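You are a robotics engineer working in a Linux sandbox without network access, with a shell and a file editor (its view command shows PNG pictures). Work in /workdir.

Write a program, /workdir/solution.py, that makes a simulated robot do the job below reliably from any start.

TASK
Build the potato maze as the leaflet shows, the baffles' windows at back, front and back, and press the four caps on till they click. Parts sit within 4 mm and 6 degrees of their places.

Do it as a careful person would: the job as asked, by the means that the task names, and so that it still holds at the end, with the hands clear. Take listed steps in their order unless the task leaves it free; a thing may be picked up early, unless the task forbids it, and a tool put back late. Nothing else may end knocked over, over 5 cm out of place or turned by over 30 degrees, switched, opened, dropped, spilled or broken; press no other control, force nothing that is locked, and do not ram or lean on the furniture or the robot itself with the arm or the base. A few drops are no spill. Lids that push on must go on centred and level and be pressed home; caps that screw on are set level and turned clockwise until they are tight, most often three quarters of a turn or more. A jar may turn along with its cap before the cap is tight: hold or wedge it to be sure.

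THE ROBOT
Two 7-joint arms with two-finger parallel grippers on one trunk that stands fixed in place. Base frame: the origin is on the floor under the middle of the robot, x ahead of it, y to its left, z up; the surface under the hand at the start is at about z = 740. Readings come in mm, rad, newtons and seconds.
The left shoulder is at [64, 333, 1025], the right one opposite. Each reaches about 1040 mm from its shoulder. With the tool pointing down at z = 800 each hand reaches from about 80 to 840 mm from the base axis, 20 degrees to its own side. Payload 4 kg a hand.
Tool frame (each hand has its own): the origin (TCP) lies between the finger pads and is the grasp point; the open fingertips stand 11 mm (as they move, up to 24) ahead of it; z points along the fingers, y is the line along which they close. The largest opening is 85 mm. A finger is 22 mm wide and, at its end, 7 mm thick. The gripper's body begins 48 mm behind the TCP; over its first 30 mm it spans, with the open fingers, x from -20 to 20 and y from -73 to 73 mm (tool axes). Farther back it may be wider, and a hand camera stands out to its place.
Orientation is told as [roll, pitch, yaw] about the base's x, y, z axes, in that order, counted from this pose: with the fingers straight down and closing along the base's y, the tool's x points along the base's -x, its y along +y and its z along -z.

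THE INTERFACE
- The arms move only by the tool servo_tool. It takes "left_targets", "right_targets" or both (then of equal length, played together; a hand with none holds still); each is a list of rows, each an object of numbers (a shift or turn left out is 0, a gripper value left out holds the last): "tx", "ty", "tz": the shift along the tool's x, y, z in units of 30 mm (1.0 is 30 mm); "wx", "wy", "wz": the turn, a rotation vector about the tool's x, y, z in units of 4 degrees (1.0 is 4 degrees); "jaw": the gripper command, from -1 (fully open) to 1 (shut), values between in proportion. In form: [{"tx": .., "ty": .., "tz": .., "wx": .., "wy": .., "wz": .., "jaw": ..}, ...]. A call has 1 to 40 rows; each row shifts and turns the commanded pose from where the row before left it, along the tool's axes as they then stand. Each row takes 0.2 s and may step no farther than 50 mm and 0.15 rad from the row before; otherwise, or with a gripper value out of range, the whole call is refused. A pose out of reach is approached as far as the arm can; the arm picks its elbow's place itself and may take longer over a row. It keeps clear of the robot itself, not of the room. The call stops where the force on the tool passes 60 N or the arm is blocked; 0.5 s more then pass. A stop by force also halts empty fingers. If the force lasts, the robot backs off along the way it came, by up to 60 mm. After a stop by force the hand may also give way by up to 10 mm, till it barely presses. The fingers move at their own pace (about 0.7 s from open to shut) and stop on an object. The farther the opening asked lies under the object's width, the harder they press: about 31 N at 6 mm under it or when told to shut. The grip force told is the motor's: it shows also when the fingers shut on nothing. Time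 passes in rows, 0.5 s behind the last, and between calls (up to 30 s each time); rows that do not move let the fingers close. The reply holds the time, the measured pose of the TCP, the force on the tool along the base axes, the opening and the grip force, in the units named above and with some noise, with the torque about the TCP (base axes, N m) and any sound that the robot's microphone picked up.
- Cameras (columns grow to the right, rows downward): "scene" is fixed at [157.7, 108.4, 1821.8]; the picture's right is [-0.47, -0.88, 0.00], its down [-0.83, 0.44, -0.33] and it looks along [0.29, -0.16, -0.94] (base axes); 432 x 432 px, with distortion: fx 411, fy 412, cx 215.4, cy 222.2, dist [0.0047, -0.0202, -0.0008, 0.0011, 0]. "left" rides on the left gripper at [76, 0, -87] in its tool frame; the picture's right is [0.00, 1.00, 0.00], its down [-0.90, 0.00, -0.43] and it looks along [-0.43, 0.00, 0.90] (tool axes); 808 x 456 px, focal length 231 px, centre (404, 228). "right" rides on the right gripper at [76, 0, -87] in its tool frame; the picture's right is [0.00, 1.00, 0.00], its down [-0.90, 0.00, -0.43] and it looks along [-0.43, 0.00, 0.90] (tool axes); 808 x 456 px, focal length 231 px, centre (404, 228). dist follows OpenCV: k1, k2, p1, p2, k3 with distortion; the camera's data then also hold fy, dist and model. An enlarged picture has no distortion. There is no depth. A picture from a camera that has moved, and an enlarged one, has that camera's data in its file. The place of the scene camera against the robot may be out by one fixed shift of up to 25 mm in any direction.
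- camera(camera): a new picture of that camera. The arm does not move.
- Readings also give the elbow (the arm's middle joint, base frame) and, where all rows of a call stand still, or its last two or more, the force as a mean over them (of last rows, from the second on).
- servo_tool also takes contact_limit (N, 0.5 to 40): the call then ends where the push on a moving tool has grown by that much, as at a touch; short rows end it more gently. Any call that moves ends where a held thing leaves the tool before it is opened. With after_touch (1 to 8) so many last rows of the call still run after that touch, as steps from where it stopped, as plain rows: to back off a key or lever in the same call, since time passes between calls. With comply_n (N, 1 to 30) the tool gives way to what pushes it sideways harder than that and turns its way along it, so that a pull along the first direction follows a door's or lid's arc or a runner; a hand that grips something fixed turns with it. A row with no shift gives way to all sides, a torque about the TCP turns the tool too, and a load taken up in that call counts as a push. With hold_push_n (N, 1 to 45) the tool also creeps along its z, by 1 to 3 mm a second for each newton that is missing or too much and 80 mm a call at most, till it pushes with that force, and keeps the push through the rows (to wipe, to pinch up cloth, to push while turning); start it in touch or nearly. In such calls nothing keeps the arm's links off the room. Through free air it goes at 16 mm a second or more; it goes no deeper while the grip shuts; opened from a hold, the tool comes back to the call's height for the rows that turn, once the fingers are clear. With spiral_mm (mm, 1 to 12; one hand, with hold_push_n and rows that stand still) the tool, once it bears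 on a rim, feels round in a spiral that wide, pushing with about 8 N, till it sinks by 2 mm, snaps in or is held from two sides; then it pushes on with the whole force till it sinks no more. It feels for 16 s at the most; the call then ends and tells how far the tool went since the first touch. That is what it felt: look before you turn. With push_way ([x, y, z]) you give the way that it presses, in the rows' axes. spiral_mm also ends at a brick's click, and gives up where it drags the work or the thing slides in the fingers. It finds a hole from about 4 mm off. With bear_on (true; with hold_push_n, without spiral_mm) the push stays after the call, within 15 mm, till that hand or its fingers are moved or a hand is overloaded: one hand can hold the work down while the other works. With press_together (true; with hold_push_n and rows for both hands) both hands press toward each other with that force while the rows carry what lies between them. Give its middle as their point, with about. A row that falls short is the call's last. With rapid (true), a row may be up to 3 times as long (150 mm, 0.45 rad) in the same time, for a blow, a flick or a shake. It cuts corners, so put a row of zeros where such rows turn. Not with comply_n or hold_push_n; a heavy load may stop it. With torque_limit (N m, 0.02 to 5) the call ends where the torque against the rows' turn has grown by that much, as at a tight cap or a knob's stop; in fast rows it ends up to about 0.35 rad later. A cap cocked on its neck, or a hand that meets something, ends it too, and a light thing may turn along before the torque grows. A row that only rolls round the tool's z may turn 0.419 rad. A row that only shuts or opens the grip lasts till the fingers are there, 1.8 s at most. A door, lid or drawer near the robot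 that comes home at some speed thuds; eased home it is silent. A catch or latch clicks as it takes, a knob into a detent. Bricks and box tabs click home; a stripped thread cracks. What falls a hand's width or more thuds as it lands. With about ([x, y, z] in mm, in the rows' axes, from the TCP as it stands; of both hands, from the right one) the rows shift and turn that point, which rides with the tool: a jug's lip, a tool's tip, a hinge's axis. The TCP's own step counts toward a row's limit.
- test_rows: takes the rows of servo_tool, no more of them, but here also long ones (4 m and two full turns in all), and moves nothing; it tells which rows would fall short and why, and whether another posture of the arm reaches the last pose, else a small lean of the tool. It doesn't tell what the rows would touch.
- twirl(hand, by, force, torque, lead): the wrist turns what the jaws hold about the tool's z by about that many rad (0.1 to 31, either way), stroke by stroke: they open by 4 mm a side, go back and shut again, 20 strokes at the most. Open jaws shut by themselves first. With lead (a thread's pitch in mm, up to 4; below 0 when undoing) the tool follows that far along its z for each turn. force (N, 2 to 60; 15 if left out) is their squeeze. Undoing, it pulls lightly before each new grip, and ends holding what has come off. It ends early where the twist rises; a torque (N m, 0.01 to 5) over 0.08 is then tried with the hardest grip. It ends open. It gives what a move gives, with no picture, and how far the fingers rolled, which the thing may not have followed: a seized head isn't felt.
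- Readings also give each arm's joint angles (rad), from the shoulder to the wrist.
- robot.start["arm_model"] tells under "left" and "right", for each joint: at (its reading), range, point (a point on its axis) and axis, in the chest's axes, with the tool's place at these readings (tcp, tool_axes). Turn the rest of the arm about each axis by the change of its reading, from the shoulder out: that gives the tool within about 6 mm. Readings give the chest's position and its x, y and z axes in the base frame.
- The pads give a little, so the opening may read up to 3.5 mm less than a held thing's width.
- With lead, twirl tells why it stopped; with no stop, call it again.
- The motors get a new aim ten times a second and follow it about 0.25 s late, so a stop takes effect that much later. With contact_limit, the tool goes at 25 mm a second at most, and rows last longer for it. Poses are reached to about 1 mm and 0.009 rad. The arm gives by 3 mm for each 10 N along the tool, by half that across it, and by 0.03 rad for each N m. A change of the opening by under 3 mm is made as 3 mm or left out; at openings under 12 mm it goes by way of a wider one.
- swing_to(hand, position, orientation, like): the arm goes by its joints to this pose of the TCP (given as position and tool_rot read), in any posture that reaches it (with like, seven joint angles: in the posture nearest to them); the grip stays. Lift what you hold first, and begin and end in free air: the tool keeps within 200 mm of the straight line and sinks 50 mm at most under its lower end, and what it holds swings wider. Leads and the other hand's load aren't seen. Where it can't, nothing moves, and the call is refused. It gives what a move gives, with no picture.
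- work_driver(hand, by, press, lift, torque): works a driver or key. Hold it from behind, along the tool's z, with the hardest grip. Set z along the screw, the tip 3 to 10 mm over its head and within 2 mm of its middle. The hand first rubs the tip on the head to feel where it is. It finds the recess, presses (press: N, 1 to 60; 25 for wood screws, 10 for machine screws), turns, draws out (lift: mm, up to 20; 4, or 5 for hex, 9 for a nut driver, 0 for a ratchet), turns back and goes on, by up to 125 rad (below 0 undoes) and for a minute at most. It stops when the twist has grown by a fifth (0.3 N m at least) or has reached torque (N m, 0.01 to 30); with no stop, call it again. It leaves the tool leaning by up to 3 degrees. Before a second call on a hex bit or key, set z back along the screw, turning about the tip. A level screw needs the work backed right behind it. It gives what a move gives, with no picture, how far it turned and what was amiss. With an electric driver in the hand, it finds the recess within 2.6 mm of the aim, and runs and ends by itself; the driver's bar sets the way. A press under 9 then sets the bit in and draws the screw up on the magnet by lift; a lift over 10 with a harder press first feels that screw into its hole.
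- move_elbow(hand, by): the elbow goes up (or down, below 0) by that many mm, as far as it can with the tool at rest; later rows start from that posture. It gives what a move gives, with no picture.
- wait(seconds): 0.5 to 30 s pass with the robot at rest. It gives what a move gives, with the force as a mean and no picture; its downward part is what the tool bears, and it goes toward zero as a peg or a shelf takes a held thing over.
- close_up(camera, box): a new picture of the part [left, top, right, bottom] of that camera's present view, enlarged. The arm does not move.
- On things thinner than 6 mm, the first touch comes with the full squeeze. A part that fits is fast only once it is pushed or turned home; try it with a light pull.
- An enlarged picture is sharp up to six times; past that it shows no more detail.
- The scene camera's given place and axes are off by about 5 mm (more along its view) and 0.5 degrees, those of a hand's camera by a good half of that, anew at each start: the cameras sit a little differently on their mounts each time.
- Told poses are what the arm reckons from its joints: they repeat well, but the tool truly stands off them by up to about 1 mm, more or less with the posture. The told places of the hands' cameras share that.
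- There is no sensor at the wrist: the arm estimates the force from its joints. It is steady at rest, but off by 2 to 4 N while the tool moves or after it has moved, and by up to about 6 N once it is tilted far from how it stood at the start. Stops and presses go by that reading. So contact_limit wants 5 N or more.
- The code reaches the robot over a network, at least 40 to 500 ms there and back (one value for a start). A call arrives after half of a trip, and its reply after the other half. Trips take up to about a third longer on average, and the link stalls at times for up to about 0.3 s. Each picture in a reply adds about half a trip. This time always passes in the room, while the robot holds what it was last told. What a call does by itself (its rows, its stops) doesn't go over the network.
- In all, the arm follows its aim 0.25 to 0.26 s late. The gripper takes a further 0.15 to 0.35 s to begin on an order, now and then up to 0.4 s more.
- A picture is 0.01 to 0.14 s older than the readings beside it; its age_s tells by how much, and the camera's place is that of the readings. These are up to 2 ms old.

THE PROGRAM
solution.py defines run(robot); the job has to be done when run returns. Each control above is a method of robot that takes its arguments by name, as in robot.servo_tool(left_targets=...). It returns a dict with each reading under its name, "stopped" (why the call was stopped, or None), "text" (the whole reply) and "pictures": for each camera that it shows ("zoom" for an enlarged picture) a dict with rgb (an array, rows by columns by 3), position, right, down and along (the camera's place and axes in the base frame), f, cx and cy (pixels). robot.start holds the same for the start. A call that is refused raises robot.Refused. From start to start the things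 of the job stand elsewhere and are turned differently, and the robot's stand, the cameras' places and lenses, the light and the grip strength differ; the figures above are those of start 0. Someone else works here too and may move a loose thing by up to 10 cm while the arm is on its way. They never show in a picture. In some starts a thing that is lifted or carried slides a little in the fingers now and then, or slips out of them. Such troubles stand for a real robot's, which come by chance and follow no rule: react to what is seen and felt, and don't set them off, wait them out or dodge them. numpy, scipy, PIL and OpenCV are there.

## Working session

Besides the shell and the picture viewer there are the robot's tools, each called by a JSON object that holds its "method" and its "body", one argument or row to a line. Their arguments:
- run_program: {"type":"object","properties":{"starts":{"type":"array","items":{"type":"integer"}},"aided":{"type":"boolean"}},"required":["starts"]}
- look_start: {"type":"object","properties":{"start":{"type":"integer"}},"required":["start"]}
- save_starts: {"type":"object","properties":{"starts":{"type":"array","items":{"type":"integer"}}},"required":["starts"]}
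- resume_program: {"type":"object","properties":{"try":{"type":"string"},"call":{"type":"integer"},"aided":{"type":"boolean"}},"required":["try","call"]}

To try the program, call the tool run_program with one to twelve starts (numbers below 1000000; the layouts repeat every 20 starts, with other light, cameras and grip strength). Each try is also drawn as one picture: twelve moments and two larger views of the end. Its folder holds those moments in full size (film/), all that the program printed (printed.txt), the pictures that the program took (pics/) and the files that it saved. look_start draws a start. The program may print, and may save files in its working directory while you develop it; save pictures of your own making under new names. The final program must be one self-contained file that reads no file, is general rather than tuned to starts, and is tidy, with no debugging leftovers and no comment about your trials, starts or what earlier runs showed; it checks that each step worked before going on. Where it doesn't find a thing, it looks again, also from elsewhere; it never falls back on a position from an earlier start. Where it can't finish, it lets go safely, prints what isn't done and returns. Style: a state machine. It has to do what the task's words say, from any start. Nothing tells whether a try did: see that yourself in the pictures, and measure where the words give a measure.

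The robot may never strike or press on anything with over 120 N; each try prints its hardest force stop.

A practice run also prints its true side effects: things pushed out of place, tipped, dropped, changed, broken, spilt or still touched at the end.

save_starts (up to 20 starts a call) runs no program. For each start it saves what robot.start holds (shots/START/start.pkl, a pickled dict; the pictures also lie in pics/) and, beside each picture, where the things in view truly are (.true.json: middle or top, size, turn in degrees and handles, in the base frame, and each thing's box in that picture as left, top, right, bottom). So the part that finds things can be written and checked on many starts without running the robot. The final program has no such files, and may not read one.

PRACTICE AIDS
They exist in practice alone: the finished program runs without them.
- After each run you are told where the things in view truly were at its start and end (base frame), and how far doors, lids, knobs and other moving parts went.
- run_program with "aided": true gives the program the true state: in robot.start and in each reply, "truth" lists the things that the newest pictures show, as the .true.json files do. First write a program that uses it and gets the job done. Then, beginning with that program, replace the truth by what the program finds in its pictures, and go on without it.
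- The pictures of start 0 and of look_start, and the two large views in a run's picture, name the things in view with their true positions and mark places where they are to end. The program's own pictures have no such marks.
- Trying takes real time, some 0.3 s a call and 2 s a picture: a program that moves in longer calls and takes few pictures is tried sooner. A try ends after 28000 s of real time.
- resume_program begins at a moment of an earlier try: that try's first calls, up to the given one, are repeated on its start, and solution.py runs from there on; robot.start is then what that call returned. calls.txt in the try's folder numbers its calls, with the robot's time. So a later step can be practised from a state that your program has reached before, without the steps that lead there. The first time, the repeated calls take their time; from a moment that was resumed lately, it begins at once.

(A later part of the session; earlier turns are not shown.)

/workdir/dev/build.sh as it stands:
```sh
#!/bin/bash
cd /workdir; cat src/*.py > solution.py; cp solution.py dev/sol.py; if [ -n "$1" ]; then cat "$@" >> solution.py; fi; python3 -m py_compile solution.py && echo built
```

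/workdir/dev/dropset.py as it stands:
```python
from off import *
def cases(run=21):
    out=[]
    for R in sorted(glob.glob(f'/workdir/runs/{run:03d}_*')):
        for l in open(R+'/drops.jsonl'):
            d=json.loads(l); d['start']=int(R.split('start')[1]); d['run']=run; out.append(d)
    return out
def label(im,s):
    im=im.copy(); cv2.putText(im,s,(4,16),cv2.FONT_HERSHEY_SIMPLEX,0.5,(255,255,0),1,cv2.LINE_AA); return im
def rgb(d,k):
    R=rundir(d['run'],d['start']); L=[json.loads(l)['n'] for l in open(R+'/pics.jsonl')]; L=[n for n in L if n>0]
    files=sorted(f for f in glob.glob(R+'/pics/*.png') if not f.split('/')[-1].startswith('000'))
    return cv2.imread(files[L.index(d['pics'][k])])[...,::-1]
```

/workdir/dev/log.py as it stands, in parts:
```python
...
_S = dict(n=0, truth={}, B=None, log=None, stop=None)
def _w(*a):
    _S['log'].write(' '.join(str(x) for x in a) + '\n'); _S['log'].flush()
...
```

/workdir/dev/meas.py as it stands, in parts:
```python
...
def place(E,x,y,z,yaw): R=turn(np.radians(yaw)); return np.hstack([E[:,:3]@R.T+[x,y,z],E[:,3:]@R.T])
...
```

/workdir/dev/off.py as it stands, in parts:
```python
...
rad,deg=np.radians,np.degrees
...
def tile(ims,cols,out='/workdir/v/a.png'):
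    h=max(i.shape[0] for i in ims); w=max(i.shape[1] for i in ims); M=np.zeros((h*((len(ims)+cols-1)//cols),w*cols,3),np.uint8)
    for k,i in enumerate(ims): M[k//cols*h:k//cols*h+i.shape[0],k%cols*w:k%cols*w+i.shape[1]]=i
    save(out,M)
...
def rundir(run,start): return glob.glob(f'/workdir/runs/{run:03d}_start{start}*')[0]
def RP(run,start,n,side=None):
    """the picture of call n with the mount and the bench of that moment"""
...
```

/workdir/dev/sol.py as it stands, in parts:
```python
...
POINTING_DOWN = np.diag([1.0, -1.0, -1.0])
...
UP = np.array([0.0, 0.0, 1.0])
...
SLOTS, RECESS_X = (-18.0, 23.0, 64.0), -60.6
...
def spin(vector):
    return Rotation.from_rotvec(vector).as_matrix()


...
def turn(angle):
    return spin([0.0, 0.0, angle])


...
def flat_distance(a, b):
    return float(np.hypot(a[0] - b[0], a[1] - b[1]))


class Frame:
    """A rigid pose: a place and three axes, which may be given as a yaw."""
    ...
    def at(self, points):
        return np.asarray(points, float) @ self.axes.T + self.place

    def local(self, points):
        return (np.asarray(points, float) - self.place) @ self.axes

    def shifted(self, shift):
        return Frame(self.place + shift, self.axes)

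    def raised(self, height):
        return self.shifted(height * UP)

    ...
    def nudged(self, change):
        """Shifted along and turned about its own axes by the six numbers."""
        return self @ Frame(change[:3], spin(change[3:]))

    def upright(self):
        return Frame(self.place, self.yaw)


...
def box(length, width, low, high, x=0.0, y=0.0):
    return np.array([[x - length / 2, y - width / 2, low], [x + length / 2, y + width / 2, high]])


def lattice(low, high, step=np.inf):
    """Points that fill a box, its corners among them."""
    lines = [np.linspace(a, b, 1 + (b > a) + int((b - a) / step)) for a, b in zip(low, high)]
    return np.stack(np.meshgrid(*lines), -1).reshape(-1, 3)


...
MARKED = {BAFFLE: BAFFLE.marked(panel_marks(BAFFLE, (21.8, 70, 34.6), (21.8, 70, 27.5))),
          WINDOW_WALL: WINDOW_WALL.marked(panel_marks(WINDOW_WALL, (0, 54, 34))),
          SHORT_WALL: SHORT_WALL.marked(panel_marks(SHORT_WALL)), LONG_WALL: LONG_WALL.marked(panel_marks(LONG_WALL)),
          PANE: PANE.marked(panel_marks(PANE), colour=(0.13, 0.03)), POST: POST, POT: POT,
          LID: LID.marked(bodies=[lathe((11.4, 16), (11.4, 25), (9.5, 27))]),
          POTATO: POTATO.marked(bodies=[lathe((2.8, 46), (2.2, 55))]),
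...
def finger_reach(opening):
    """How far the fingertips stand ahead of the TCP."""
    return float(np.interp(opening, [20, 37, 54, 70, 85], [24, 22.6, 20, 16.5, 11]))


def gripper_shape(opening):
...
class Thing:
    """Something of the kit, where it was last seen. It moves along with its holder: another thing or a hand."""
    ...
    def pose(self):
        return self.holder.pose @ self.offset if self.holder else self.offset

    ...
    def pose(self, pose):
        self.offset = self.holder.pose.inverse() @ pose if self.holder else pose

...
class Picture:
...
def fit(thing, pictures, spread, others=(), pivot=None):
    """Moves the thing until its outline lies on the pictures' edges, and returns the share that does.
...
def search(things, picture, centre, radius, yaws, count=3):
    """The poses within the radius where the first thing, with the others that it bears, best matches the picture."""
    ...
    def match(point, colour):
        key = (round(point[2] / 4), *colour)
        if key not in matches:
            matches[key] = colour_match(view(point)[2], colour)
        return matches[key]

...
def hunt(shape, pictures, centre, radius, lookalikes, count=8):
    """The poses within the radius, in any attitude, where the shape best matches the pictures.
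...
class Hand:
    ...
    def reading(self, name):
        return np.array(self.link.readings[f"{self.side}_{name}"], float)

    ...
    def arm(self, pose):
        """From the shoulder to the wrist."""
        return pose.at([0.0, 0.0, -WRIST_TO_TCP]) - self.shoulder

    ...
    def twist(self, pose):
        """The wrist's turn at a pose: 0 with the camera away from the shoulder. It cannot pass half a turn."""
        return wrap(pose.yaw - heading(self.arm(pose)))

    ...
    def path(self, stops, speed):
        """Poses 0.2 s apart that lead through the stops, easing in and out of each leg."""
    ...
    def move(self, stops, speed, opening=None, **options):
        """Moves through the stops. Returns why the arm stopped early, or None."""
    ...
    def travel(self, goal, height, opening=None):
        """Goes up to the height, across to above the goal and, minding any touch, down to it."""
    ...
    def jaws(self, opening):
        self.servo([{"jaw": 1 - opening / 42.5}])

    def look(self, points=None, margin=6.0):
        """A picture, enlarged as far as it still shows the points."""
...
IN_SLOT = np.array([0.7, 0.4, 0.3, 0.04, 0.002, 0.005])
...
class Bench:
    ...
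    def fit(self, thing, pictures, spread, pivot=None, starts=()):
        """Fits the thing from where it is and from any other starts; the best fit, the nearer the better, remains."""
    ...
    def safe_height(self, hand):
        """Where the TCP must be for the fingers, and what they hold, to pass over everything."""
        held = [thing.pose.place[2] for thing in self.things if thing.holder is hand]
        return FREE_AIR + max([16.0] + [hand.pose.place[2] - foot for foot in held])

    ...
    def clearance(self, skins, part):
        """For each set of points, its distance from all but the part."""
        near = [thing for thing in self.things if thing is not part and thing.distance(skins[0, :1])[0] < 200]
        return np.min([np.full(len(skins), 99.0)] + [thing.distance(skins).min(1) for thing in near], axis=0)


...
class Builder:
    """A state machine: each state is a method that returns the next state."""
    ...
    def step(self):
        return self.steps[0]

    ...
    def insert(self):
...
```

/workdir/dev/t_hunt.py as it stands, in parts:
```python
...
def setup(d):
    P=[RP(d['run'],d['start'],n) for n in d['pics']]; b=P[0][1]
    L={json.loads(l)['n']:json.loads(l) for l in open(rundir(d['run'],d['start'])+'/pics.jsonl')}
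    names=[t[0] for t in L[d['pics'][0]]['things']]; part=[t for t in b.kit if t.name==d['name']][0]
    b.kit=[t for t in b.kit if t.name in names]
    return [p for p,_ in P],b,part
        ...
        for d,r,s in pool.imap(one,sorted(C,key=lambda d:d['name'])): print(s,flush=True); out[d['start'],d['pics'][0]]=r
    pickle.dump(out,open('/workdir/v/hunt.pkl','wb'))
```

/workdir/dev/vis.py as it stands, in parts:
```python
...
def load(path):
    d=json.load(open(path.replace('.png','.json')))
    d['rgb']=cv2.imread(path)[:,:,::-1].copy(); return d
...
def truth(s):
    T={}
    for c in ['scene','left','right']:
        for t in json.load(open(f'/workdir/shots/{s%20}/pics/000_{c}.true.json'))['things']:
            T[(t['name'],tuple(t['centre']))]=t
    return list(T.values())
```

```bash
cd /workdir/dev && cat > t12.py <<'EOF'
from off import *
for start,n in ((62,315),(62,326),(64,326),(64,337)):
    p,b=RP(20,start,n); R=rundir(20,start)
    T={a:t for a,t in map(json.loads,open(R+'/truth.jsonl'))}[n]
    base=b.base.pose
    print(start,n,'tcp in maze',base.local(p.hand.pose.place),'pane',base.local(b.panels[5].pose.place))
    for t in b.panels[1:4]: print('  model top',base.local(t.pose.at([0,0,102])))
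    for t in T:
        if 'baffle' in t['name']: print('  truth centre',base.local(t['centre']),t['tilt'])
EOF
python3 t12.py; grep -A400 "== take clear pane" ../runs/020_start64/log.txt | grep -E "contact_limit|SETBACK|let_go" | cut -c1-110 | head -24; grep -A400 "== take clear pane" ../runs/020_start62/log.txt | grep -E "contact_limit|SETBACK|let_go" | cut -c1-110 | head -14
```

```text
62 315 tcp in maze [  3.84 -50.09 181.09] pane [  0.01 -49.65 102.26]
  model top [-17.6    0.47  87.8 ]
  model top [23.51 -0.58 87.8 ]
  model top [64.36 -0.19 87.84]
  truth centre [-16.99  -0.83  36.99] 0
  truth centre [19.89 -1.74 36.99] 4
  truth centre [61.56 -0.9  36.99] 4
62 326 tcp in maze [  3.69 -51.   181.78] pane [ -0.2  -50.2  102.65]
  model top [-17.6    0.47  87.8 ]
  model top [23.51 -0.58 87.8 ]
  model top [64.36 -0.19 87.84]
  truth centre [-16.83  -0.97  37.08] 0
  truth centre [20.9  -1.4  37.08] 4
  truth centre [61.71 -1.12 37.08] 4
64 326 tcp in maze [  3.83 -50.36 185.15] pane [  0.28 -50.46 102.47]
  model top [-18.1    0.33  87.83]
  model top [23.36 -0.3  87.81]
  model top [64.4  -0.08 87.83]
  truth centre [-18.05  -0.14  37.15] 0
  truth centre [20.28 -0.19 37.15] 4
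  truth centre [64.69 -0.04 37.15] 0
64 337 tcp in maze [  3.45 -50.58 182.54] pane [  0.08 -50.19 102.24]
  model top [-18.1    0.33  87.83]
  model top [23.36 -0.3  87.81]
  model top [64.4  -0.08 87.83]
  truth centre [-18.33  -0.42  36.94] 0
  truth centre [20.   -0.55 36.94] 4
  truth centre [64.4  -0.5  36.94] 0
  #314 t549 l 2r {'contact_limit': 9} p[609.  336.9 870.7] F[-0.3  0.   1. ] w22.0 q[ 0.28  0.76  0.53  1.4  -
  #316 t551 l 2r {'contact_limit': 9} p[608.3 336.7 825.3] F[-1.4 -0.9  1.4] w22.0 q[ 0.28  0.82  0.52  1.45 -
  #325 t564 l 1r {'contact_limit': 9} p[545.3  57.1 949. ] F[-1.  -0.6  1. ] w4.0 q[ 0.64  0.66  0.25  1.24 -0
  #327 t566 l 1r {'contact_limit': 8} p[545.2  57.5 938.1] F[-0.5 -0.7 -0.1] w4.0 q[ 0.64  0.67  0.24  1.26 -0
  #328 t570 l 26r {'contact_limit': 7} p[545.7  57.5 875.2] F[-1.8 -1.4  1.4] w4.0 q[ 0.64  0.73  0.23  1.36 -
  #329 t571 l 13r {'contact_limit': 10} p[545.8  57.2 875.2] F[-1.5 -0.8  1.7] w4.0 q[ 0.64  0.73  0.23  1.35 
!! SETBACK the clear pane has not gone into its seat
  #336 t583 l 1r {'contact_limit': 9} p[545.3  57.2 946.6] F[-1.4  0.  -0.9] w4.0 q[ 0.62  0.67  0.21  1.24 -0
  #338 t585 l 1r {'contact_limit': 8} p[545.3  57.4 938.8] F[-1.1  0.2  0.7] w4.0 q[ 0.62  0.67  0.21  1.25 -0
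  #339 t589 l 27r {'contact_limit': 7} p[546.4  57.3 875.3] F[-0.9 -0.7  1.7] w4.0 q[ 0.63  0.73  0.22  1.35 -
  #340 t591 l 12r {'contact_limit': 10} p[546.3  56.9 875.3] F[-0.8 -0.2  1.1] w4.0 q[ 0.63  0.73  0.22  1.35 
!! SETBACK the clear pane has not gone into its seat
  #347 t601 l 1r {'contact_limit': 9} p[546.1  58.7 947.6] F[-0.8 -1.2  1. ] w4.0 q[ 0.62  0.67  0.21  1.23 -0
  #349 t602 l 1r {'contact_limit': 8} p[546.   59.3 936.7] F[ 0.2 -0.2  0.9] w4.0 q[ 0.62  0.67  0.21  1.26 -0
  #350 t607 l 26r {'contact_limit': 7} p[547.2  58.2 875.1] F[-1.7 -2.1  0.4] w4.0 q[ 0.63  0.74  0.22  1.34 -
  #351 t608 l 13r {'contact_limit': 10} p[546.8  58.2 875. ] F[-1.8 -0.5  0.5] w4.0 q[ 0.63  0.73  0.22  1.36 
!! SETBACK the clear pane has not gone into its seat
  #359 t620 l 1r {'contact_limit': 9} p[546.   59.1 947.2] F[-0.4 -0.3 -0.3] w4.0 q[ 0.62  0.66  0.2   1.24 -0
  #361 t621 l 1r {'contact_limit': 8} p[545.6  58.1 940.6] F[ 0.5 -0.4  1.4] w4.0 q[ 0.62  0.67  0.2   1.25 -0
  #362 t625 l 27r {'contact_limit': 7} p[547.3  57.9 875.3] F[-0.9 -0.8  2.7] w4.0 q[ 0.63  0.74  0.21  1.35 -
  #363 t627 l 12r {'contact_limit': 10} p[547.1  57.8 875.3] F[-1.3  0.4  1.9] w4.0 q[ 0.63  0.74  0.21  1.35 
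== let_go clear pane #363 t627 real879
  #373 t645 r 5r {'contact_limit': 9} p[ 617.4 -211.4  804.9] F[-1.6 -1.7  2.1] w42.0 q[ 0.29  0.85  0.15  1.3
  #375 t647 r 2r {'contact_limit': 9} p[ 617.1 -210.2  775.1] F[-1.6 -1.6  0.8] w42.0 q[ 0.28  0.9   0.14  1.3
  #303 t516 l 2r {'contact_limit': 9} p[544.6 353.7 869.6] F[ 1.  -2.1 -1.8] w22.0 q[-0.14  0.61 -0.14  1.63  
  #305 t519 l 2r {'contact_limit': 9} p[545.  353.1 824.5] F[-1.7  0.3 -0.1] w22.0 q[-0.14  0.68 -0.14  1.67  
  #314 t531 l 1r {'contact_limit': 9} p[463.1  -7.9 945.1] F[ 0.7 -0.6 -2.6] w4.0 q[ 0.66  0.6  -0.06  1.36  0
  #316 t533 l 1r {'contact_limit': 8} p[463.   -7.8 936.4] F[ 0.6 -0.9 -2.6] w4.0 q[ 0.66  0.6  -0.06  1.38  0
  #317 t537 l 26r {'contact_limit': 7} p[463.   -8.7 876.1] F[-0.4 -0.5  1.1] w4.0 q[ 0.66  0.67 -0.06  1.47  
  #318 t538 l 13r {'contact_limit': 10} p[463.5  -8.8 876.2] F[-1.3 -1.6 -0.7] w4.0 q[ 0.66  0.67 -0.06  1.47 
!! SETBACK the clear pane has not gone into its seat
  #325 t549 l 1r {'contact_limit': 9} p[462.5  -8.4 945.7] F[ 0.6 -3.2 -0.2] w4.0 q[ 0.65  0.6  -0.08  1.36  0
  #327 t550 l 1r {'contact_limit': 8} p[463.   -7.1 937.5] F[-1.  -2.6 -0.8] w4.0 q[ 0.65  0.6  -0.08  1.38  0
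  #328 t556 l 27r {'contact_limit': 7} p[462.5  -8.5 841.5] F[ 0.1 -2.2  6. ] w4.0 q[ 0.65  0.72 -0.07  1.51  
== let_go clear pane #328 t556 real774
  #337 t574 r 5r {'contact_limit': 9} p[ 527.6 -282.2  804. ] F[-2.  -1.2  0.5] w42.0 q[ 0.31  0.69  0.31  1.7
  #339 t576 r 2r {'contact_limit': 9} p[ 527.4 -282.2  774.4] F[-1.5  0.8  1.3] w42.0 q[ 0.29  0.75  0.29  1.7
  #347 t586 r 1r {'contact_limit': 9} p[484.9  37.6 912.2] F[-0.7  0.7  0.3] w22.8 q[ 0.75  0.71  0.07  1.26 -
```

```bash
cd /workdir/dev && cat > t13.py <<'EOF'
from off import *
import re
for R in sorted(glob.glob('/workdir/runs/020_*')+glob.glob('/workdir/runs/019_*')):
    st={}
    for l in open(R+'/log.txt'):
        m=re.match(r'== (\w+) (.*?) ?#(\d+)',l)
        if m: st[int(m[3])]=m[1]+' '+m[2]
    last=None; out=[]
    for n,T in map(json.loads,open(R+'/truth.jsonl')):
        B=[t for t in T if t['name']=='maze base']
        if not B: continue
        base=Frame(B[0]['centre'],rad(B[0]['yaw']))
        b=sorted((round(base.local(t['centre'])[0],1),t['tilt']) for t in T if 'baffle' in t['name'] and abs(t['centre'][2]-801)<3 and np.all(abs(base.local(t['centre'])[:2])<[100,30]))
        key={min(range(3),key=lambda k:abs(SLOTS[k]-x)):int(np.sign(x-min(SLOTS,key=lambda s:abs(s-x)))*t) for x,t in b}
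        last=last or {}
        for k,v in key.items():
            if abs(last.get(k,0)-v)>1: out.append(f"b{k+1}:{v:+d}@{st[max(m for m in st if m<n)]}")
            last[k]=v
    print(R[-11:],'; '.join(out))
EOF
python3 t13.py
```

```text
019_start23 b2:+4@inspect baffle 2; b3:+3@inspect baffle 3
019_start47 b1:-4@inspect baffle 1; b2:-4@inspect baffle 2
019_start50 b2:-4@inspect baffle 2; b3:-4@inspect baffle 3
019_start60 b1:-4@inspect baffle 1; b3:-4@inspect baffle 3
019_start62 b1:+2@inspect baffle 1; b3:-4@inspect post 1
019_start63 b1:-2@inspect baffle 1; b3:-2@inspect baffle 3
019_start66 
019_start68 b1:-4@inspect baffle 1
019_start69 b1:+4@inspect baffle 1; b2:-2@inspect baffle 2; b3:-2@inspect baffle 3
019_start71 b1:-4@inspect baffle 1; b2:+2@inspect baffle 2; b3:-4@inspect baffle 3
019_start72 b1:+4@inspect baffle 1; b3:-4@inspect post 1
019_start75 b3:-4@inspect baffle 3
020_start61 b1:+4@inspect baffle 1; b2:+3@inspect baffle 2
020_start62 b2:-4@inspect baffle 3; b3:-4@inspect post 1
020_start64 b2:-4@inspect baffle 3
020_start65 b2:+4@inspect baffle 2
020_start66 b1:+4@inspect baffle 1; b2:+4@inspect baffle 2; b3:+4@inspect baffle 3
020_start67 
020_start73 b3:+3@inspect baffle 3
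020_start74 b2:+4@inspect baffle 2; b3:-4@recover baffle 3
020_start76 b1:-4@inspect baffle 1; b2:-2@inspect baffle 3; b3:+3@inspect baffle 3
020_start77 b2:-4@inspect baffle 2
020_start78 
020_start79 b1:-4@inspect baffle 2; b3:+4@inspect baffle 3
```

```bash
cd /workdir/dev && cat > t14.py <<'EOF'
from off import *
import re
for R in sorted(glob.glob('/workdir/runs/020_*')+glob.glob('/workdir/runs/019_*')):
    run,start=int(R.split('/')[-1][:3]),int(R.split('start')[1])
    L=open(R+'/log.txt').read(); TT={a:t for a,t in map(json.loads,open(R+'/truth.jsonl'))}
    for what in ('short wall','long wall'):
        m=re.search(r'== inspect %s.*?fit base \[(\d+)\]'%what,L,re.S)
        if not m: continue
        n=int(m[1]); p,b=RP(run,start,n); base=b.base.pose
        T=[t for t in TT[n] if 'baffle' in t['name']]
        s=f'{run}_{start} {what[:5]} f{p.focal:.0f}'
        for k,t in enumerate(b.panels[1:4]):
            tt=[x for x in T if flat_distance(x['centre'],t.pose.place)<10]
            tru=2*(base.local(tt[0]['centre'])[0]-SLOTS[k]) if tt else np.nan
            old=base.local(t.pose.at([0,0,102]))[0]-SLOTS[k]
            sup=b.fit(t,[p],IN_SLOT,starts=[t.pose.upright().nudged([0,0,0,l,0,0]) for l in (-0.07,0,0.07)])
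            s+=f' | tru {tru:5.1f} old {old:5.1f} new {base.local(t.pose.at([0,0,102]))[0]-SLOTS[k]:5.1f} s{sup:.2f}'
        print(s,flush=True)
EOF
OMP_NUM_THREADS=1 python3 t14.py
```

```text
19_23 short f478 | tru   0.3 old   0.4 new   0.4 s1.00 | tru   5.6 old   7.0 new   6.9 s0.99 | tru   4.6 old   4.6 new   4.6 s0.00
19_23 long  f311 | tru   1.1 old   0.4 new   0.5 s0.97 | tru   6.4 old   7.0 new   6.8 s0.91 | tru   5.4 old   4.6 new   5.4 s0.73
19_47 short f485 | tru  -6.9 old  -7.1 new  -6.6 s0.94 | tru  -6.5 old  -6.8 new  -6.4 s1.00 | tru  -2.1 old  -0.9 new   1.1 s1.00
19_47 long  f316 | tru  -7.6 old  -7.1 new  -7.4 s0.97 | tru  -7.1 old  -6.8 new  -7.3 s0.96 | tru  -2.8 old  -0.9 new  -0.7 s0.79
19_50 short f476 | tru  -0.0 old  -0.2 new   0.3 s0.78 | tru  -5.9 old  -6.1 new  -6.4 s0.84 | tru  -6.3 old  -6.7 new  -6.7 s0.00
19_50 long  f316 | tru  -0.1 old  -0.2 new   0.3 s0.86 | tru  -6.0 old  -6.1 new  -6.4 s0.85 | tru  -6.4 old  -6.7 new  -6.7 s0.75
19_60 short f494 | tru  -5.0 old  -7.0 new  -6.7 s1.00 | tru  -1.0 old  -0.4 new  -0.2 s1.00 | tru  -5.8 old  -7.0 new  -7.0 s0.00
19_60 long  f316 | tru  -5.6 old  -7.0 new  -6.8 s0.90 | tru  -1.6 old  -0.4 new  -0.4 s0.90 | tru  -6.4 old  -7.0 new  -6.8 s0.95
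19_62 short f438 | tru   3.8 old   3.3 new   3.3 s0.98 | tru   1.1 old   0.4 new   0.1 s1.00 | tru  -4.8 old   0.4 new  -7.3 s1.00
19_62 long  f310 | tru   4.0 old   3.3 new   3.8 s0.95 | tru   1.3 old   0.4 new   0.7 s0.90 | tru  -4.6 old   0.4 new  -6.2 s0.87
19_63 short f455 | tru  -1.4 old  -3.7 new  -4.0 s1.00 | tru   2.1 old   0.6 new  -0.3 s0.93 | tru  -0.8 old  -2.4 new  -2.4 s0.00
19_63 long  f302 | tru   1.6 old  -3.7 new  -2.9 s0.84 | tru   5.1 old   0.6 new   1.0 s0.79 | tru   2.2 old  -2.4 new  -2.1 s0.88
19_68 short f485 | tru  -5.4 old  -7.0 new  -6.7 s1.00 | tru   0.7 old  -3.2 new  -0.0 s1.00 | tru  -1.0 old  -0.5 new  -0.5 s0.00
19_68 long  f316 | tru  -5.0 old  -7.0 new  -6.8 s0.95 | tru   1.1 old  -3.2 new   0.2 s0.80 | tru  -0.5 old  -0.5 new  -0.1 s0.86
19_69 short f487 | tru   6.8 old   6.6 new   6.6 s0.99 | tru  -3.4 old  -4.0 new  -4.4 s0.99 | tru  -3.4 old  -4.3 new  -4.3 s0.00
19_69 long  f319 | tru   8.0 old   6.6 new   6.5 s0.84 | tru  -2.2 old  -4.0 new  -4.1 s0.80 | tru  -2.2 old  -4.3 new  -3.9 s0.99
19_71 short f436 | tru  -8.5 old  -7.3 new  -6.9 s1.00 | tru  -0.2 old   3.0 new   3.8 s1.00 | tru  -7.8 old  -7.2 new  -7.2 s0.00
19_71 long  f314 | tru  -9.7 old  -7.3 new  -7.3 s0.84 | tru  -0.5 old   3.0 new   3.2 s0.85 | tru  -9.0 old  -7.2 new  -7.0 s0.88
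19_72 short f459 | tru   3.8 old   6.4 new   7.2 s1.00 | tru  -2.9 old  -0.4 new   0.3 s1.00 | tru  -7.2 old   0.0 new   0.0 s0.00
19_72 long  f297 | tru   2.8 old   6.4 new   6.5 s0.99 | tru  -3.9 old  -0.4 new  -0.5 s0.96 | tru  -8.3 old   0.0 new  -6.8 s0.86
19_75 short f440 | tru   0.3 old  -0.1 new   0.4 s1.00 | tru   1.0 old   0.0 new   0.4 s1.00 | tru  -5.6 old  -7.1 new  -6.3 s1.00
19_75 long  f312 | tru  -0.6 old  -0.1 new  -0.2 s0.94 | tru   0.1 old   0.0 new  -0.3 s0.96 | tru  -6.4 old  -7.1 new  -7.0 s0.98
20_62 short f442 | tru   2.5 old   0.4 new   0.6 s0.98 | tru  -5.8 old   0.5 new  -6.4 s1.00 | tru  -4.4 old   0.4 new  -6.7 s1.00
20_62 long  f311 | tru   1.7 old   0.4 new   0.1 s0.92 | tru  -6.6 old   0.5 new  -7.0 s0.97 | tru  -5.3 old   0.4 new  -6.9 s0.95
20_64 short f487 | tru  -2.4 old  -0.1 new  -0.6 s1.00 | tru  -7.7 old   0.4 new  -7.2 s1.00 | tru  -0.9 old   0.4 new   0.4 s0.00
20_64 long  f325 | tru  -0.7 old  -0.1 new   0.1 s0.83 | tru  -6.1 old   0.4 new  -6.6 s0.82 | tru   0.7 old   0.4 new   0.4 s0.83
20_65 short f409 | tru   1.1 old  -0.4 new   0.2 s1.00 | tru   7.0 old   6.7 new   7.4 s1.00 | tru   1.4 old  -0.5 new  -6.7 s0.14
20_65 long  f307 | tru   0.3 old  -0.4 new  -0.4 s0.76 | tru   6.2 old   6.7 new   6.7 s0.72 | tru   0.6 old  -0.5 new  -0.3 s0.87
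20_66 short f465 | tru   5.1 old   6.8 new   7.0 s0.98 | tru   5.4 old   6.9 new   7.0 s1.00 | tru   4.8 old   6.7 new   6.7 s0.00
20_66 long  f305 | tru   5.3 old   6.8 new   6.9 s0.99 | tru   5.6 old   6.9 new   6.9 s0.99 | tru   5.0 old   6.7 new   6.8 s1.00
20_73 short f492 | tru  -0.8 old  -0.5 new  -0.4 s1.00 | tru  -0.6 old   0.2 new   0.0 s0.99 | tru   4.1 old   3.8 new   3.8 s0.00
20_73 long  f334 | tru  -1.4 old  -0.5 new  -0.7 s0.97 | tru  -1.2 old   0.2 new  -0.3 s0.95 | tru   3.4 old   3.8 new   4.7 s0.81
20_76 short f454 | tru  -8.4 old  -7.0 new  -6.8 s1.00 | tru  -6.8 old  -0.1 new  -4.1 s1.00 | tru   2.6 old   4.7 new  -6.6 s0.10
20_76 long  f299 | tru  -7.9 old  -7.0 new  -6.6 s1.00 | tru  -6.4 old  -0.1 new  -3.9 s0.97 | tru   4.9 old   4.7 new   5.8 s0.99
20_77 short f440 | tru  -0.9 old  -2.8 new  -2.5 s0.97 | tru  -5.0 old  -6.9 new  -6.6 s1.00 | tru   0.8 old  -0.4 new   1.9 s1.00
20_77 long  f311 | tru  -1.0 old  -2.8 new  -2.5 s0.92 | tru  -5.1 old  -6.9 new  -6.8 s0.85 | tru   0.7 old  -0.4 new   0.3 s0.89
20_79 short f456 | tru  -4.3 old  -0.3 new  -6.4 s0.86 | tru   1.0 old   0.0 new   0.3 s1.00 | tru   9.6 old   6.8 new   6.8 s0.00
20_79 long  f304 | tru  -3.9 old  -0.3 new  -6.0 s0.81 | tru   1.4 old   0.0 new   0.4 s1.00 | tru  10.0 old   6.8 new   7.4 s0.81
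```

```bash
cd /workdir/dev && cat > t15.py <<'EOF'
from dropset import *
C=[d for d in cases() if d['truth'] and len(d['pics'])>2 and d['truth']['tilt']>7 and any(k in d['name'] for k in ('wall','pane','baffle'))]
ims=[]
for d in C:
    t=d['truth']; print(d['start'],d['pics'],d['name'],d['mode'],t['centre'],'tilt',t['tilt'],'yaw',t['yaw'],t['size'])
    ims.append(label(cv2.resize(rgb(d,2),(323,182),interpolation=cv2.INTER_AREA),f"{d['start']}@{d['pics'][-1]} {d['name']} {t['tilt']}"))
tile(ims,5)
print(C[0]['truth'])
EOF
python3 t15.py
```

```text
100 [77, 79, 81, 83] baffle 1 carry [332.0, -22.0, 766.0] tilt 90 yaw -80.0 [90.0, 4.0, 102.0]
100 [151, 153, 155, 157] baffle 3 fail [361.0, -87.0, 813.0] tilt 23 yaw -71.0 [90.0, 4.0, 102.0]
100 [316, 318, 320, 322] long wall carry [403.0, -166.0, 755.0] tilt 107 yaw 17.0 [198.0, 4.0, 89.0]
100 [336, 338, 340, 342] clear pane carry [321.0, 72.0, 755.0] tilt 72 yaw -12.0 [198.0, 4.0, 89.0]
101 [298, 300, 302, 304] short wall carry [609.0, 170.0, 835.0] tilt 27 yaw -179.0 [88.0, 4.0, 89.0]
101 [337, 339, 341, 343] clear pane carry [511.0, 113.0, 757.0] tilt 106 yaw 98.0 [198.0, 4.0, 89.0]
102 [288, 290, 292, 294] clear pane carry [371.0, 87.0, 818.0] tilt 46 yaw -55.0 [198.0, 4.0, 89.0]
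103 [77, 79, 81, 83] baffle 1 carry [480.0, 235.0, 761.0] tilt 77 yaw 145.0 [90.0, 4.0, 102.0]
103 [309, 311, 313, 315] clear pane carry [474.0, 204.0, 756.0] tilt 74 yaw -172.0 [198.0, 4.0, 89.0]
104 [311, 313, 315, 317] clear pane carry [601.0, 253.0, 807.0] tilt 8 yaw -119.0 [198.0, 4.0, 89.0]
105 [243, 245, 247, 249] window wall carry [302.0, 184.0, 784.0] tilt 90 yaw 78.0 [88.0, 4.0, 89.0]
105 [282, 284, 286, 288] long wall carry [564.0, -6.0, 742.0] tilt 90 yaw -114.0 [198.0, 4.0, 89.0]
106 [105, 107, 109, 111] baffle 2 carry [397.0, 132.0, 759.0] tilt 69 yaw 153.0 [90.0, 4.0, 102.0]
106 [233, 235, 237, 239] window wall carry [506.0, 278.0, 761.0] tilt 73 yaw 46.0 [88.0, 4.0, 89.0]
106 [290, 292, 294, 296] clear pane carry [494.0, 284.0, 764.0] tilt 90 yaw -55.0 [198.0, 4.0, 89.0]
107 [102, 104, 106, 108] baffle 2 descent [432.0, 188.0, 742.0] tilt 90 yaw 80.0 [90.0, 4.0, 102.0]
107 [245, 247, 249, 251] window wall carry [636.0, 37.0, 742.0] tilt 90 yaw 75.0 [88.0, 4.0, 89.0]
107 [264, 266, 268, 270] short wall lift [538.0, 336.0, 798.0] tilt 12 yaw -100.0 [88.0, 4.0, 89.0]
108 [110, 112, 114, 116] baffle 2 descent [598.0, 152.0, 757.0] tilt 104 yaw 12.0 [90.0, 4.0, 102.0]
108 [246, 248, 250, 252] window wall carry [545.0, 271.0, 764.0] tilt 90 yaw 11.0 [88.0, 4.0, 89.0]
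109 [99, 101, 103, 105] baffle 2 descent [493.0, 167.0, 809.0] tilt 70 yaw -167.0 [90.0, 4.0, 102.0]
109 [119, 121, 123, 125] baffle 3 carry [595.0, 133.0, 742.0] tilt 90 yaw 122.0 [90.0, 4.0, 102.0]
109 [296, 298, 300, 302] long wall fail [570.0, 187.0, 758.0] tilt 74 yaw 115.0 [198.0, 4.0, 89.0]
109 [316, 318, 320, 322] clear pane carry [284.0, 161.0, 742.0] tilt 90 yaw 70.0 [198.0, 4.0, 89.0]
111 [265, 267, 269, 271] short wall carry [440.0, 127.0, 756.0] tilt 77 yaw -131.0 [88.0, 4.0, 89.0]
111 [307, 309, 311, 313] clear pane carry [529.0, 110.0, 786.0] tilt 16 yaw 155.0 [198.0, 4.0, 89.0]
{'name': 'black baffle', 'centre': [332.0, -22.0, 766.0], 'size': [90.0, 4.0, 102.0], 'yaw': -80.0, 'tilt': 90, 'foot_top_z': [764.0, 768.0]}
```

View /workdir/v/a.png

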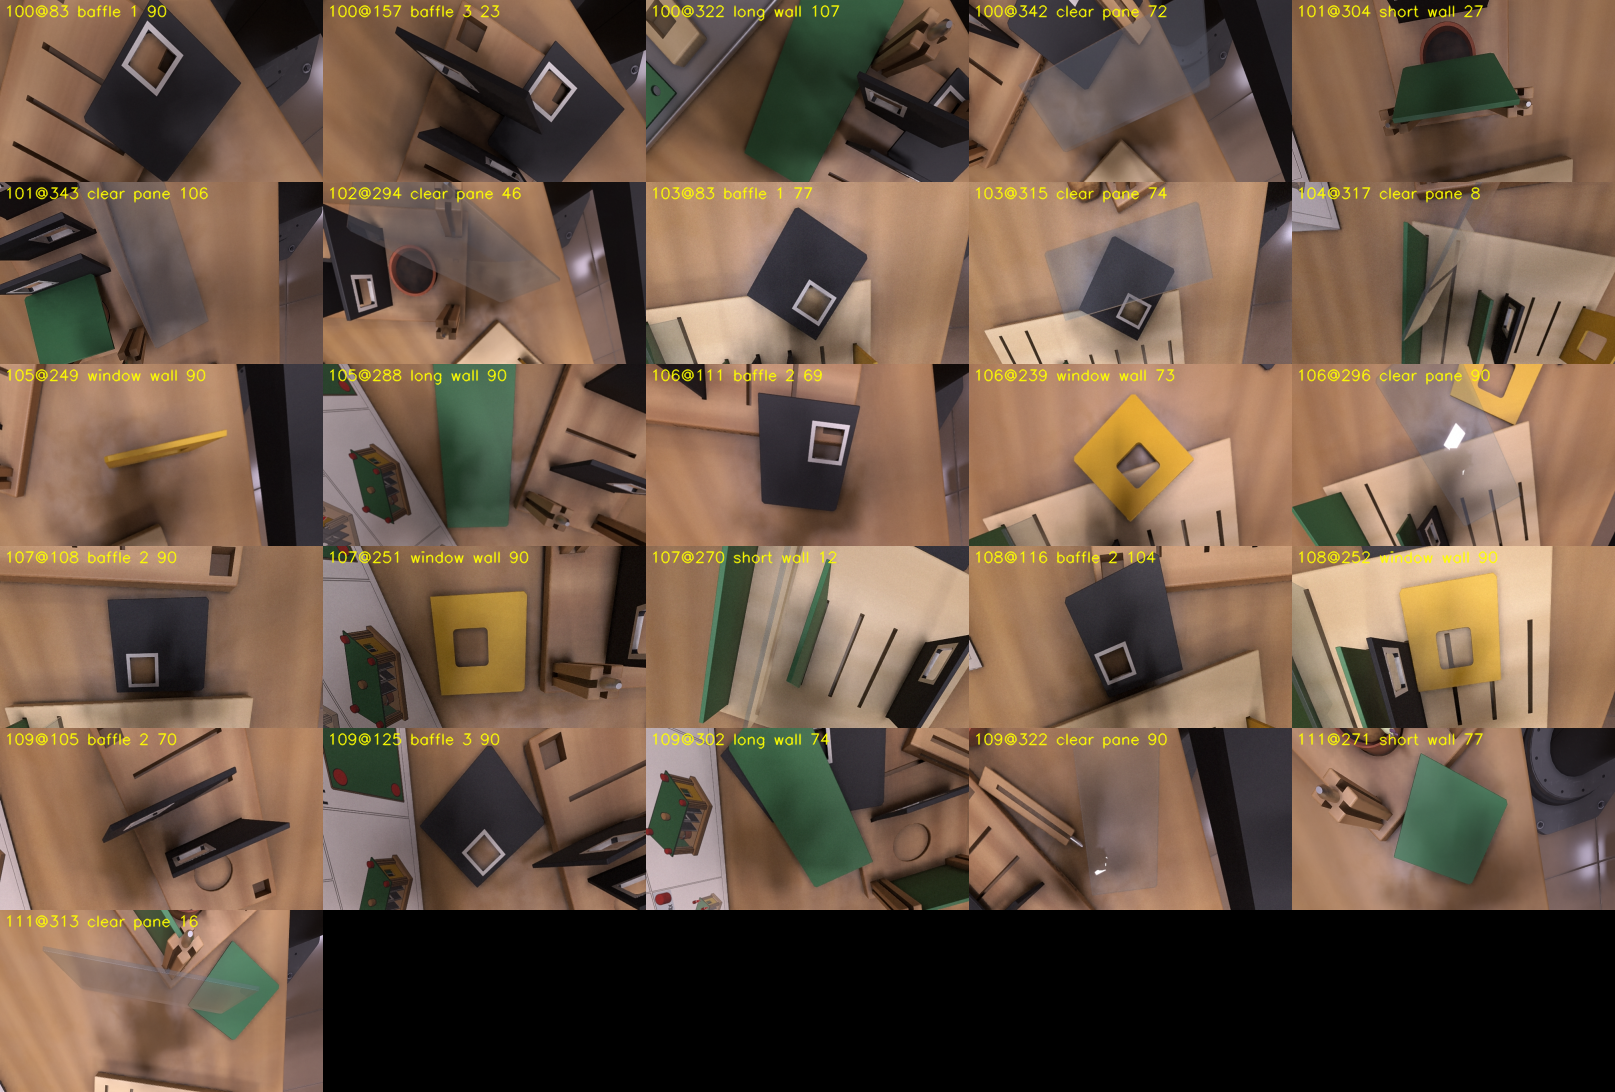

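```bash
cd /workdir && cat > dev/resume.py <<'EOF'

# ======== dev: restore the bench of an earlier try
def _restore(B, rundir, n, keep=None):
    L = [_json.loads(l) for l in open(f'/workdir/runs/{rundir}/pics.jsonl')]
    bench = B.bench
    for d in L:
        if d['n'] <= n: bench.hands[d['side'] == 'right'].mount = np.array(d['mount']); last = d
    by = {t.name: t for t in bench.kit}; by.update(left=bench.hands[0], right=bench.hands[1])
    names = [t[0] for t in last['things']]
    for name, holder, off in last['things']: by[name].holder = by.get(holder); by[name].offset = Frame(*off) if off else None
    bench.kit = [t for t in bench.kit if t.name in names or t.name == keep]
    bench.calibrated = set(bench.hands); B.hand = bench.hands[last['side'] == 'right']
    if keep:
        while B.step.part.name != keep: B.steps.pop(0)
        by[keep].holder = by[keep].offset = None if keep not in names else by[keep].offset
    return by
def _truth(shape, near):
    T = [t for t in _S.get('last_truth', []) if t['name'] == _TN[shape]]
    return min(T, key=lambda t: np.linalg.norm(np.array(t['centre']) - near)) if T else None
EOF
python3 - <<'EOF'
import sys; sys.path.insert(0,'/workdir/dev')
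from t_hunt import *
import pickle
H=pickle.load(open('/workdir/v/hunt.pkl','rb')); print(len(H))
for d in cases():
    if (d['start'],d['pics'][-1]) in ((107,108),(109,125),(105,288),(107,251)):
        P,b,part=setup(d); shape=MARKED[part.shape]
        like=[t for t in b.things if np.array_equal(t.shape.colour,part.shape.colour) and t.shape in MARKED]
        r=hunt(shape,P[2:],np.array(d['truth']['centre']),40,like)
        t=Thing('x',shape,r[0][1]); s=fit(t,P[2:],np.array([2,2,2,.03,.03,.03]),b.things,Frame(t.pose.at(shape.middle),t.pose.axes))
        print(d['start'],d['pics'],d['name'],round(r[0][0],2),round(s,2),t.pose.at(shape.middle),d['truth']['centre'],P[2].hand.side); print(repr(t.pose.place.round(2).tolist()),repr(t.pose.axes.round(4).tolist()))
EOF
```

```text
39
105 [282, 284, 286, 288] long wall 0.51 0.94 [565.13  -6.51 741.18] [564.0, -6.0, 742.0] left
[524.32, 11.23, 741.25] [[0.3985, 0.0036, 0.9172], [0.9172, 0.0046, -0.3985], [-0.0057, 1.0, -0.0015]]
107 [102, 104, 106, 108] baffle 2 0.63 0.97 [432.38 187.79 742.32] [432.0, 188.0, 742.0] left
[382.19, 196.79, 743.04] [[0.1765, 0.0145, 0.9842], [0.9843, 0.0009, -0.1765], [-0.0034, 0.9999, -0.0141]]
107 [245, 247, 249, 251] window wall 0.46 0.47 [637.88  35.29 750.11] [636.0, 37.0, 742.0] left
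[595.01, 45.62, 756.07] [[-0.2217, -0.1507, 0.9634], [-0.9711, -0.0556, -0.2322], [0.0886, -0.987, -0.134]]
109 [119, 121, 123, 125] baffle 3 0.54 0.37 [595.52 133.8  751.38] [595.0, 133.0, 742.0] left
[552.52, 107.26, 744.48] [[-0.527, -0.106, 0.8432], [0.8497, -0.0858, 0.5203], [0.0172, 0.9907, 0.1353]]
```

```bash
cd /workdir && cat > dev/e5.py <<'EOF'

def _exp(B):
    by = _restore(B, '021_start107', 108, 'baffle 2'); bench = B.bench; hand = bench.hands[0]; part = by['baffle 2']
    part.offset = Frame([382.19, 196.79, 742.0], Rotation.from_matrix([[0.1765, 0.0, 0.9842], [0.9843, 0.0, -0.1765], [0, 1, 0]]).as_matrix())
    mid = part.pose.at(part.shape.middle); W = 55
    def status(s):
        hand.look(); t = _truth(part.shape, mid); _w('STATUS', s, t['centre'], t['tilt'], t['yaw'], t.get('foot_top_z')); print(s, t['centre'], t['tilt'], t.get('foot_top_z'), hand.reading('contact_force'), hand.width, hand.reading('gripper_force'))
    def tool(hinge, S, flip, w, theta, back=0.0):
        nail = hinge @ Frame([0, 0, 0], spin([theta, 0, 0])) @ Frame([0, S, 1.0], spin([-3.0 / W - back, 0, 0]))
        return nail @ Frame([0, -w / 2, finger_reach(w)], turn(flip) @ POINTING_DOWN)
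    opts = []
    for y, S in ((part.pose.axes[:, 0], 90), (-part.pose.axes[:, 0], 90), (part.pose.axes[:, 2], 102), (-part.pose.axes[:, 2], 102)):
        hinge = Frame(mid - y * S / 2 - 2 * UP, np.array([np.cross(y, UP), y, UP]).T)
        for flip in (0, np.pi):
            tools = [tool(hinge, S, flip, W, th) for th in np.radians([0, 20, 40, 55, 65])]
            skin = np.vstack([lattice(l, h, 12) for l, h in [*gripper_shape(W).boxes, box(66, 50, -125, -70, x=72)]])
            room = bench.clearance(np.array([t.at(skin) for t in tools]), part)
            print(np.round(y, 1), flip, np.round(room), np.round([np.degrees(hand.twist(t)) for t in tools]), np.round([np.linalg.norm(hand.arm(t)) for t in tools]), round(tools[-1].at(skin)[:, 2].min()))
            opts.append((room.min() - 100 * (abs(hand.twist(tools[0])) > 2.2), hinge, S, flip))
    _, hinge, S, flip = max(opts, key=lambda o: o[0])
    t0 = tool(hinge, S, flip, W + 10, 0).shifted(4 * hinge.axes[:, 1])
    hand.travel(t0.raised(15), bench.safe_height(hand), W + 10); status('hover')
    print(hand.move([t0.raised(-8)], 8, contact_limit=7), hand.pose.place - t0.place); status('touch')
    dz = hand.pose.place[2] - t0.place[2]
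    hand.move([t0.raised(dz - 1.5)], 10); status('press')
    hand.jaws(W); status('squeeze')
    here = tool(hinge, S, flip, hand.width, 0)
    hinge = hinge.shifted((hand.aim.place - here.place) @ hinge.axes[:, 1] * hinge.axes[:, 1] - 1.0 * hinge.axes[:, 1]).raised(dz - 3.0)
    last = 0
    for th in (10, 25, 40, 55, 65):
        print(hand.move([tool(hinge, S, flip, hand.width, np.radians(a)) for a in np.arange(last + 2.5, th + 1, 2.5)], 30)); last = th
        status(f'theta {th}')
    for th, back in ((72, 10), (80, 30), (88, 60)):
        print(hand.move([tool(hinge, S, flip, hand.width, np.radians(last + (th - last) * k / 8), np.radians(_S.get('b', 0) + (back - _S.get('b', 0)) * k / 8)) for k in range(1, 9)], 30)); last = th; _S['b'] = back
        status(f'theta {th} back {back}')
    hand.move([hand.aim.raised(30)], 30); status('lifted')
Builder.run = _exp
EOF
dev/build.sh dev/log.py dev/resume.py dev/e5.py; sed -n 108,109p runs/021_start107/calls.txt | cut -c1-200
```

```text
built
108 237.7 s close_up
109 241.3 s servo_tool
```

{"method": "resume_program", "body": {
  "try": "021_start107",
  "call": 108,
  "aided": true
}}

```text
start 107: the program ran to its end; ended at 276 s after 27 calls; force stops 0; side effects: none; picture: runs/022_start107/film.png
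truly, at the start (base frame, mm): maze base middle [454.0, 59.0, 752.0], turned -14.0 degrees; window wall middle [375.0, 365.0, 791.0], turned -99.0 degrees; black baffle middle [414.0, 358.0, 798.0], turned -99.0 degrees; black baffle middle [453.0, 352.0, 798.0], turned -99.0 degrees; black baffle middle [493.0, 345.0, 798.0], turned -99.0 degrees; short wall middle [533.0, 339.0, 791.0], turned -99.0 degrees; clear pane middle [572.0, 333.0, 791.0], turned -99.0 degrees; long wall middle [612.0, 326.0, 791.0], turned -99.0 degrees; corner post middle [437.0, -151.0, 811.0], turned -86.0 degrees; corner post middle [441.0, -205.0, 811.0], turned -86.0 degrees; corner post middle [445.0, -259.0, 811.0], turned -86.0 degrees; corner post middle [448.0, -313.0, 811.0], turned -86.0 degrees; clay pot middle [357.0, -152.0, 762.0], turned -86.0 degrees; seed potato middle [362.0, -225.0, 772.0], turned -86.0 degrees; maze lid middle [552.0, -224.0, 757.0], turned -86.0 degrees; post cap middle [393.0, -280.0, 752.0], turned 94.0 degrees
truly, at the end (base frame, mm): maze base middle [454.0, 59.0, 752.0], turned -14.0 degrees; window wall middle [375.0, 365.0, 791.0], turned -99.0 degrees; black baffle middle [420.0, 356.0, 798.0], turned -99.0 degrees; black baffle middle [425.0, 189.0, 742.0], turned 80.0 degrees; black baffle middle [493.0, 345.0, 798.0], turned -99.0 degrees; short wall middle [533.0, 339.0, 791.0], turned -99.0 degrees; clear pane middle [572.0, 333.0, 791.0], turned -99.0 degrees; long wall middle [612.0, 326.0, 791.0], turned -99.0 degrees; corner post middle [437.0, -151.0, 811.0], turned -86.0 degrees; corner post middle [441.0, -205.0, 811.0], turned -86.0 degrees; corner post middle [445.0, -259.0, 811.0], turned -86.0 degrees; corner post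 middle [448.0, -313.0, 811.0], turned -86.0 degrees; clay pot middle [395.0, 74.0, 776.0], turned -104.0 degrees; seed potato middle [396.0, 74.0, 812.0], turned -130.0 degrees; maze lid middle [552.0, -224.0, 757.0], turned -86.0 degrees; post cap middle [393.0, -280.0, 752.0], turned 94.0 degrees
[ 0.2  1.  -0. ] 0 [ 0. 14.  0.  0.  0.] [ 6. 22. 35. 42. 45.] [395. 425. 476. 523. 555.] 763
[ 0.2  1.  -0. ] 3.141592653589793 [ 0. 14.  0.  0.  0.] [-174. -158. -145. -138. -135.] [395. 425. 476. 523. 555.] 763
[-0.2 -1.   0. ] 0 [ 0. 11. 12.  1.  1.] [-164.  179.  163.  154.  149.] [408. 394. 409. 436. 461.] 763
[-0.2 -1.   0. ] 3.141592653589793 [ 0. 11.  9.  1.  1.] [ 16.  -1. -17. -26. -31.] [408. 394. 409. 436. 461.] 763
[ 1.  -0.2 -0. ] 0 [12. 14. 38. 39. 38.] [-80. -76. -69. -58. -45.] [441. 327. 213. 144. 125.] 774
[ 1.  -0.2 -0. ] 3.141592653589793 [16. 26. 23. 18. 25.] [100. 104. 111. 122. 135.] [441. 327. 213. 144. 125.] 774
[-1.   0.2  0. ] 0 [33. 16. 21. 12.  1.] [102.  99.  97.  97.  96.] [360. 477. 589. 664. 709.] 774
[-1.   0.2  0. ] 3.141592653589793 [ 5. 22. 37. 30. 30.] [-78. -81. -83. -83. -84.] [360. 477. 589. 664. 709.] 774
hover [432.0, 188.0, 742.0] 90 [740.0, 744.0] [ 0.3 -0.2 -1.4] 65.1 0.1
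stopped in row 14 (left hand): the force on the tool changed by as much as was asked; the commanded pose now lies on the row's line, as far along as the tool got [ 0.47 -0.64 -0.94]
touch [432.0, 188.0, 742.0] 90 [740.0, 744.0] [-1.1  0.1  0.1] 65.1 0.4
press [432.0, 188.0, 742.0] 90 [740.0, 744.0] [-1.4  0.   1.8] 65.5 0.1
squeeze [428.0, 189.0, 742.0] 90 [740.0, 744.0] [-1.9  1.   9.1] 55.6 1.9
None
theta 10 [425.0, 189.0, 742.0] 90 [740.0, 744.0] [-1.6  1.7  1. ] 54.9 0.1
None
theta 25 [425.0, 189.0, 742.0] 90 [740.0, 744.0] [-1.1  0.2  1.1] 54.9 0.1
None
theta 40 [425.0, 189.0, 742.0] 90 [740.0, 744.0] [-1.1  1.2  0.2] 54.9 0.1
None
theta 55 [425.0, 189.0, 742.0] 90 [740.0, 744.0] [-1.   1.1  0.4] 54.9 0.1
None
theta 65 [425.0, 189.0, 742.0] 90 [740.0, 744.0] [-1.   1.1  0.3] 54.9 0.0
None
theta 72 back 10 [425.0, 189.0, 742.0] 90 [740.0, 744.0] [-1.   1.1  0.1] 54.9 0.1
None
theta 80 back 30 [425.0, 189.0, 742.0] 90 [740.0, 744.0] [-2.2  0.   0.1] 54.9 0.1
None
theta 88 back 60 [425.0, 189.0, 742.0] 90 [740.0, 744.0] [-3.1  1.1  0.7] 54.9 0.0
lifted [425.0, 189.0, 742.0] 90 [740.0, 744.0] [-0.8  0.8  0.5] 54.9 0.0
calls 27 clock 275 real 46
```

```bash
cd /workdir && ls runs/022_start107/pics | head -30 && cd dev && python3 - <<'EOF'
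from off import *
F=sorted(f for f in glob.glob('/workdir/runs/022_start107/pics/*.png') if '000_' not in f)
ims=[cv2.resize(cv2.imread(f)[...,::-1][170:400,270:540],None,fx=2,fy=2,interpolation=cv2.INTER_CUBIC) for f in F[:6]]
tile([np.clip(i*1.5,0,255).astype(np.uint8) for i in ims],3)
EOF
grep "#" /workdir/runs/022_start107/log.txt | cut -c1-120 | head -12
```

```text
137_zoom.json
137_zoom.png
141_left.json
141_left.png
143_left.json
143_left.png
145_left.json
145_left.png
147_left.json
147_left.png
149_left.json
149_left.png
152_left.json
152_left.png
154_left.json
154_left.png
156_left.json
156_left.png
158_left.json
158_left.png
160_left.json
160_left.png
162_left.json
162_left.png
164_left.json
164_left.png
166_left.json
166_left.png
  #1 t241 l 12r  p[455.8 184.8 917.8] F[ 0.6  3.1 -0.8] w65.1 q[ 1.01  0.6   1.02  1.76 -0.53  1.16 -1.21] ey130  
  #2 t248 l 6r {'contact_limit': 9} p[454.9 183.1 775.3] F[ 0.3 -0.2 -1.4] w65.1 q[ 0.87  0.82  0.81  1.9  -0.8   0.85 -
  #4 t252 l 15r {'contact_limit': 7} p[456.  183.  759.4] F[-1.1  0.1  0.1] w65.1 q[ 0.85  0.85  0.78  1.9  -0.83  0.81 
  #6 t254 l 1r  p[456.  182.8 759.3] F[-1.4  0.   1.8] w65.5 q[ 0.85  0.85  0.78  1.91 -0.83  0.81 -0.99] ey95  
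  #8 t256 l 1r  p[455.9 182.6 761.9] F[-1.9  1.   9.1] w55.6 q[ 0.85  0.85  0.79  1.9  -0.82  0.83 -0.99] ey95  
  #10 t259 l 4r  p[449.7 184.8 769.8] F[-1.6  1.7  1. ] w54.9 q[ 0.87  0.73  0.71  2.1  -0.99  0.53 -0.83] ey118  
  #12 t262 l 6r  p[439.2 185.8 788.4] F[-1.1  0.2  1.1] w54.9 q[ 0.18  0.59 -0.33  2.35 -1.08 -0.31 -0.7 ] ey294  
  #14 t264 l 6r  p[429.2 188.  797.1] F[-1.1  1.2  0.2] w54.9 q[-0.01  0.73 -0.7   2.53 -0.84 -0.81 -0.98] ey338  
  #16 t266 l 7r  p[429.1 188.1 797.3] F[-1.   1.1  0.4] w54.9 q[-0.01  0.73 -0.7   2.53 -0.84 -0.81 -0.98] ey338  
  #18 t268 l 9r  p[429.1 188.1 797.2] F[-1.   1.1  0.3] w54.9 q[-0.01  0.73 -0.7   2.53 -0.84 -0.81 -0.98] ey338  
  #20 t270 l 15r  p[429.1 188.1 797.2] F[-1.   1.1  0.1] w54.9 q[-0.01  0.73 -0.7   2.53 -0.84 -0.81 -0.98] ey338  
  #22 t271 l 17r  p[428.3 188.  797.9] F[-2.2  0.   0.1] w54.9 q[-0.17  0.88 -0.98  2.53 -0.97 -1.03 -0.8 ] ey393  
```

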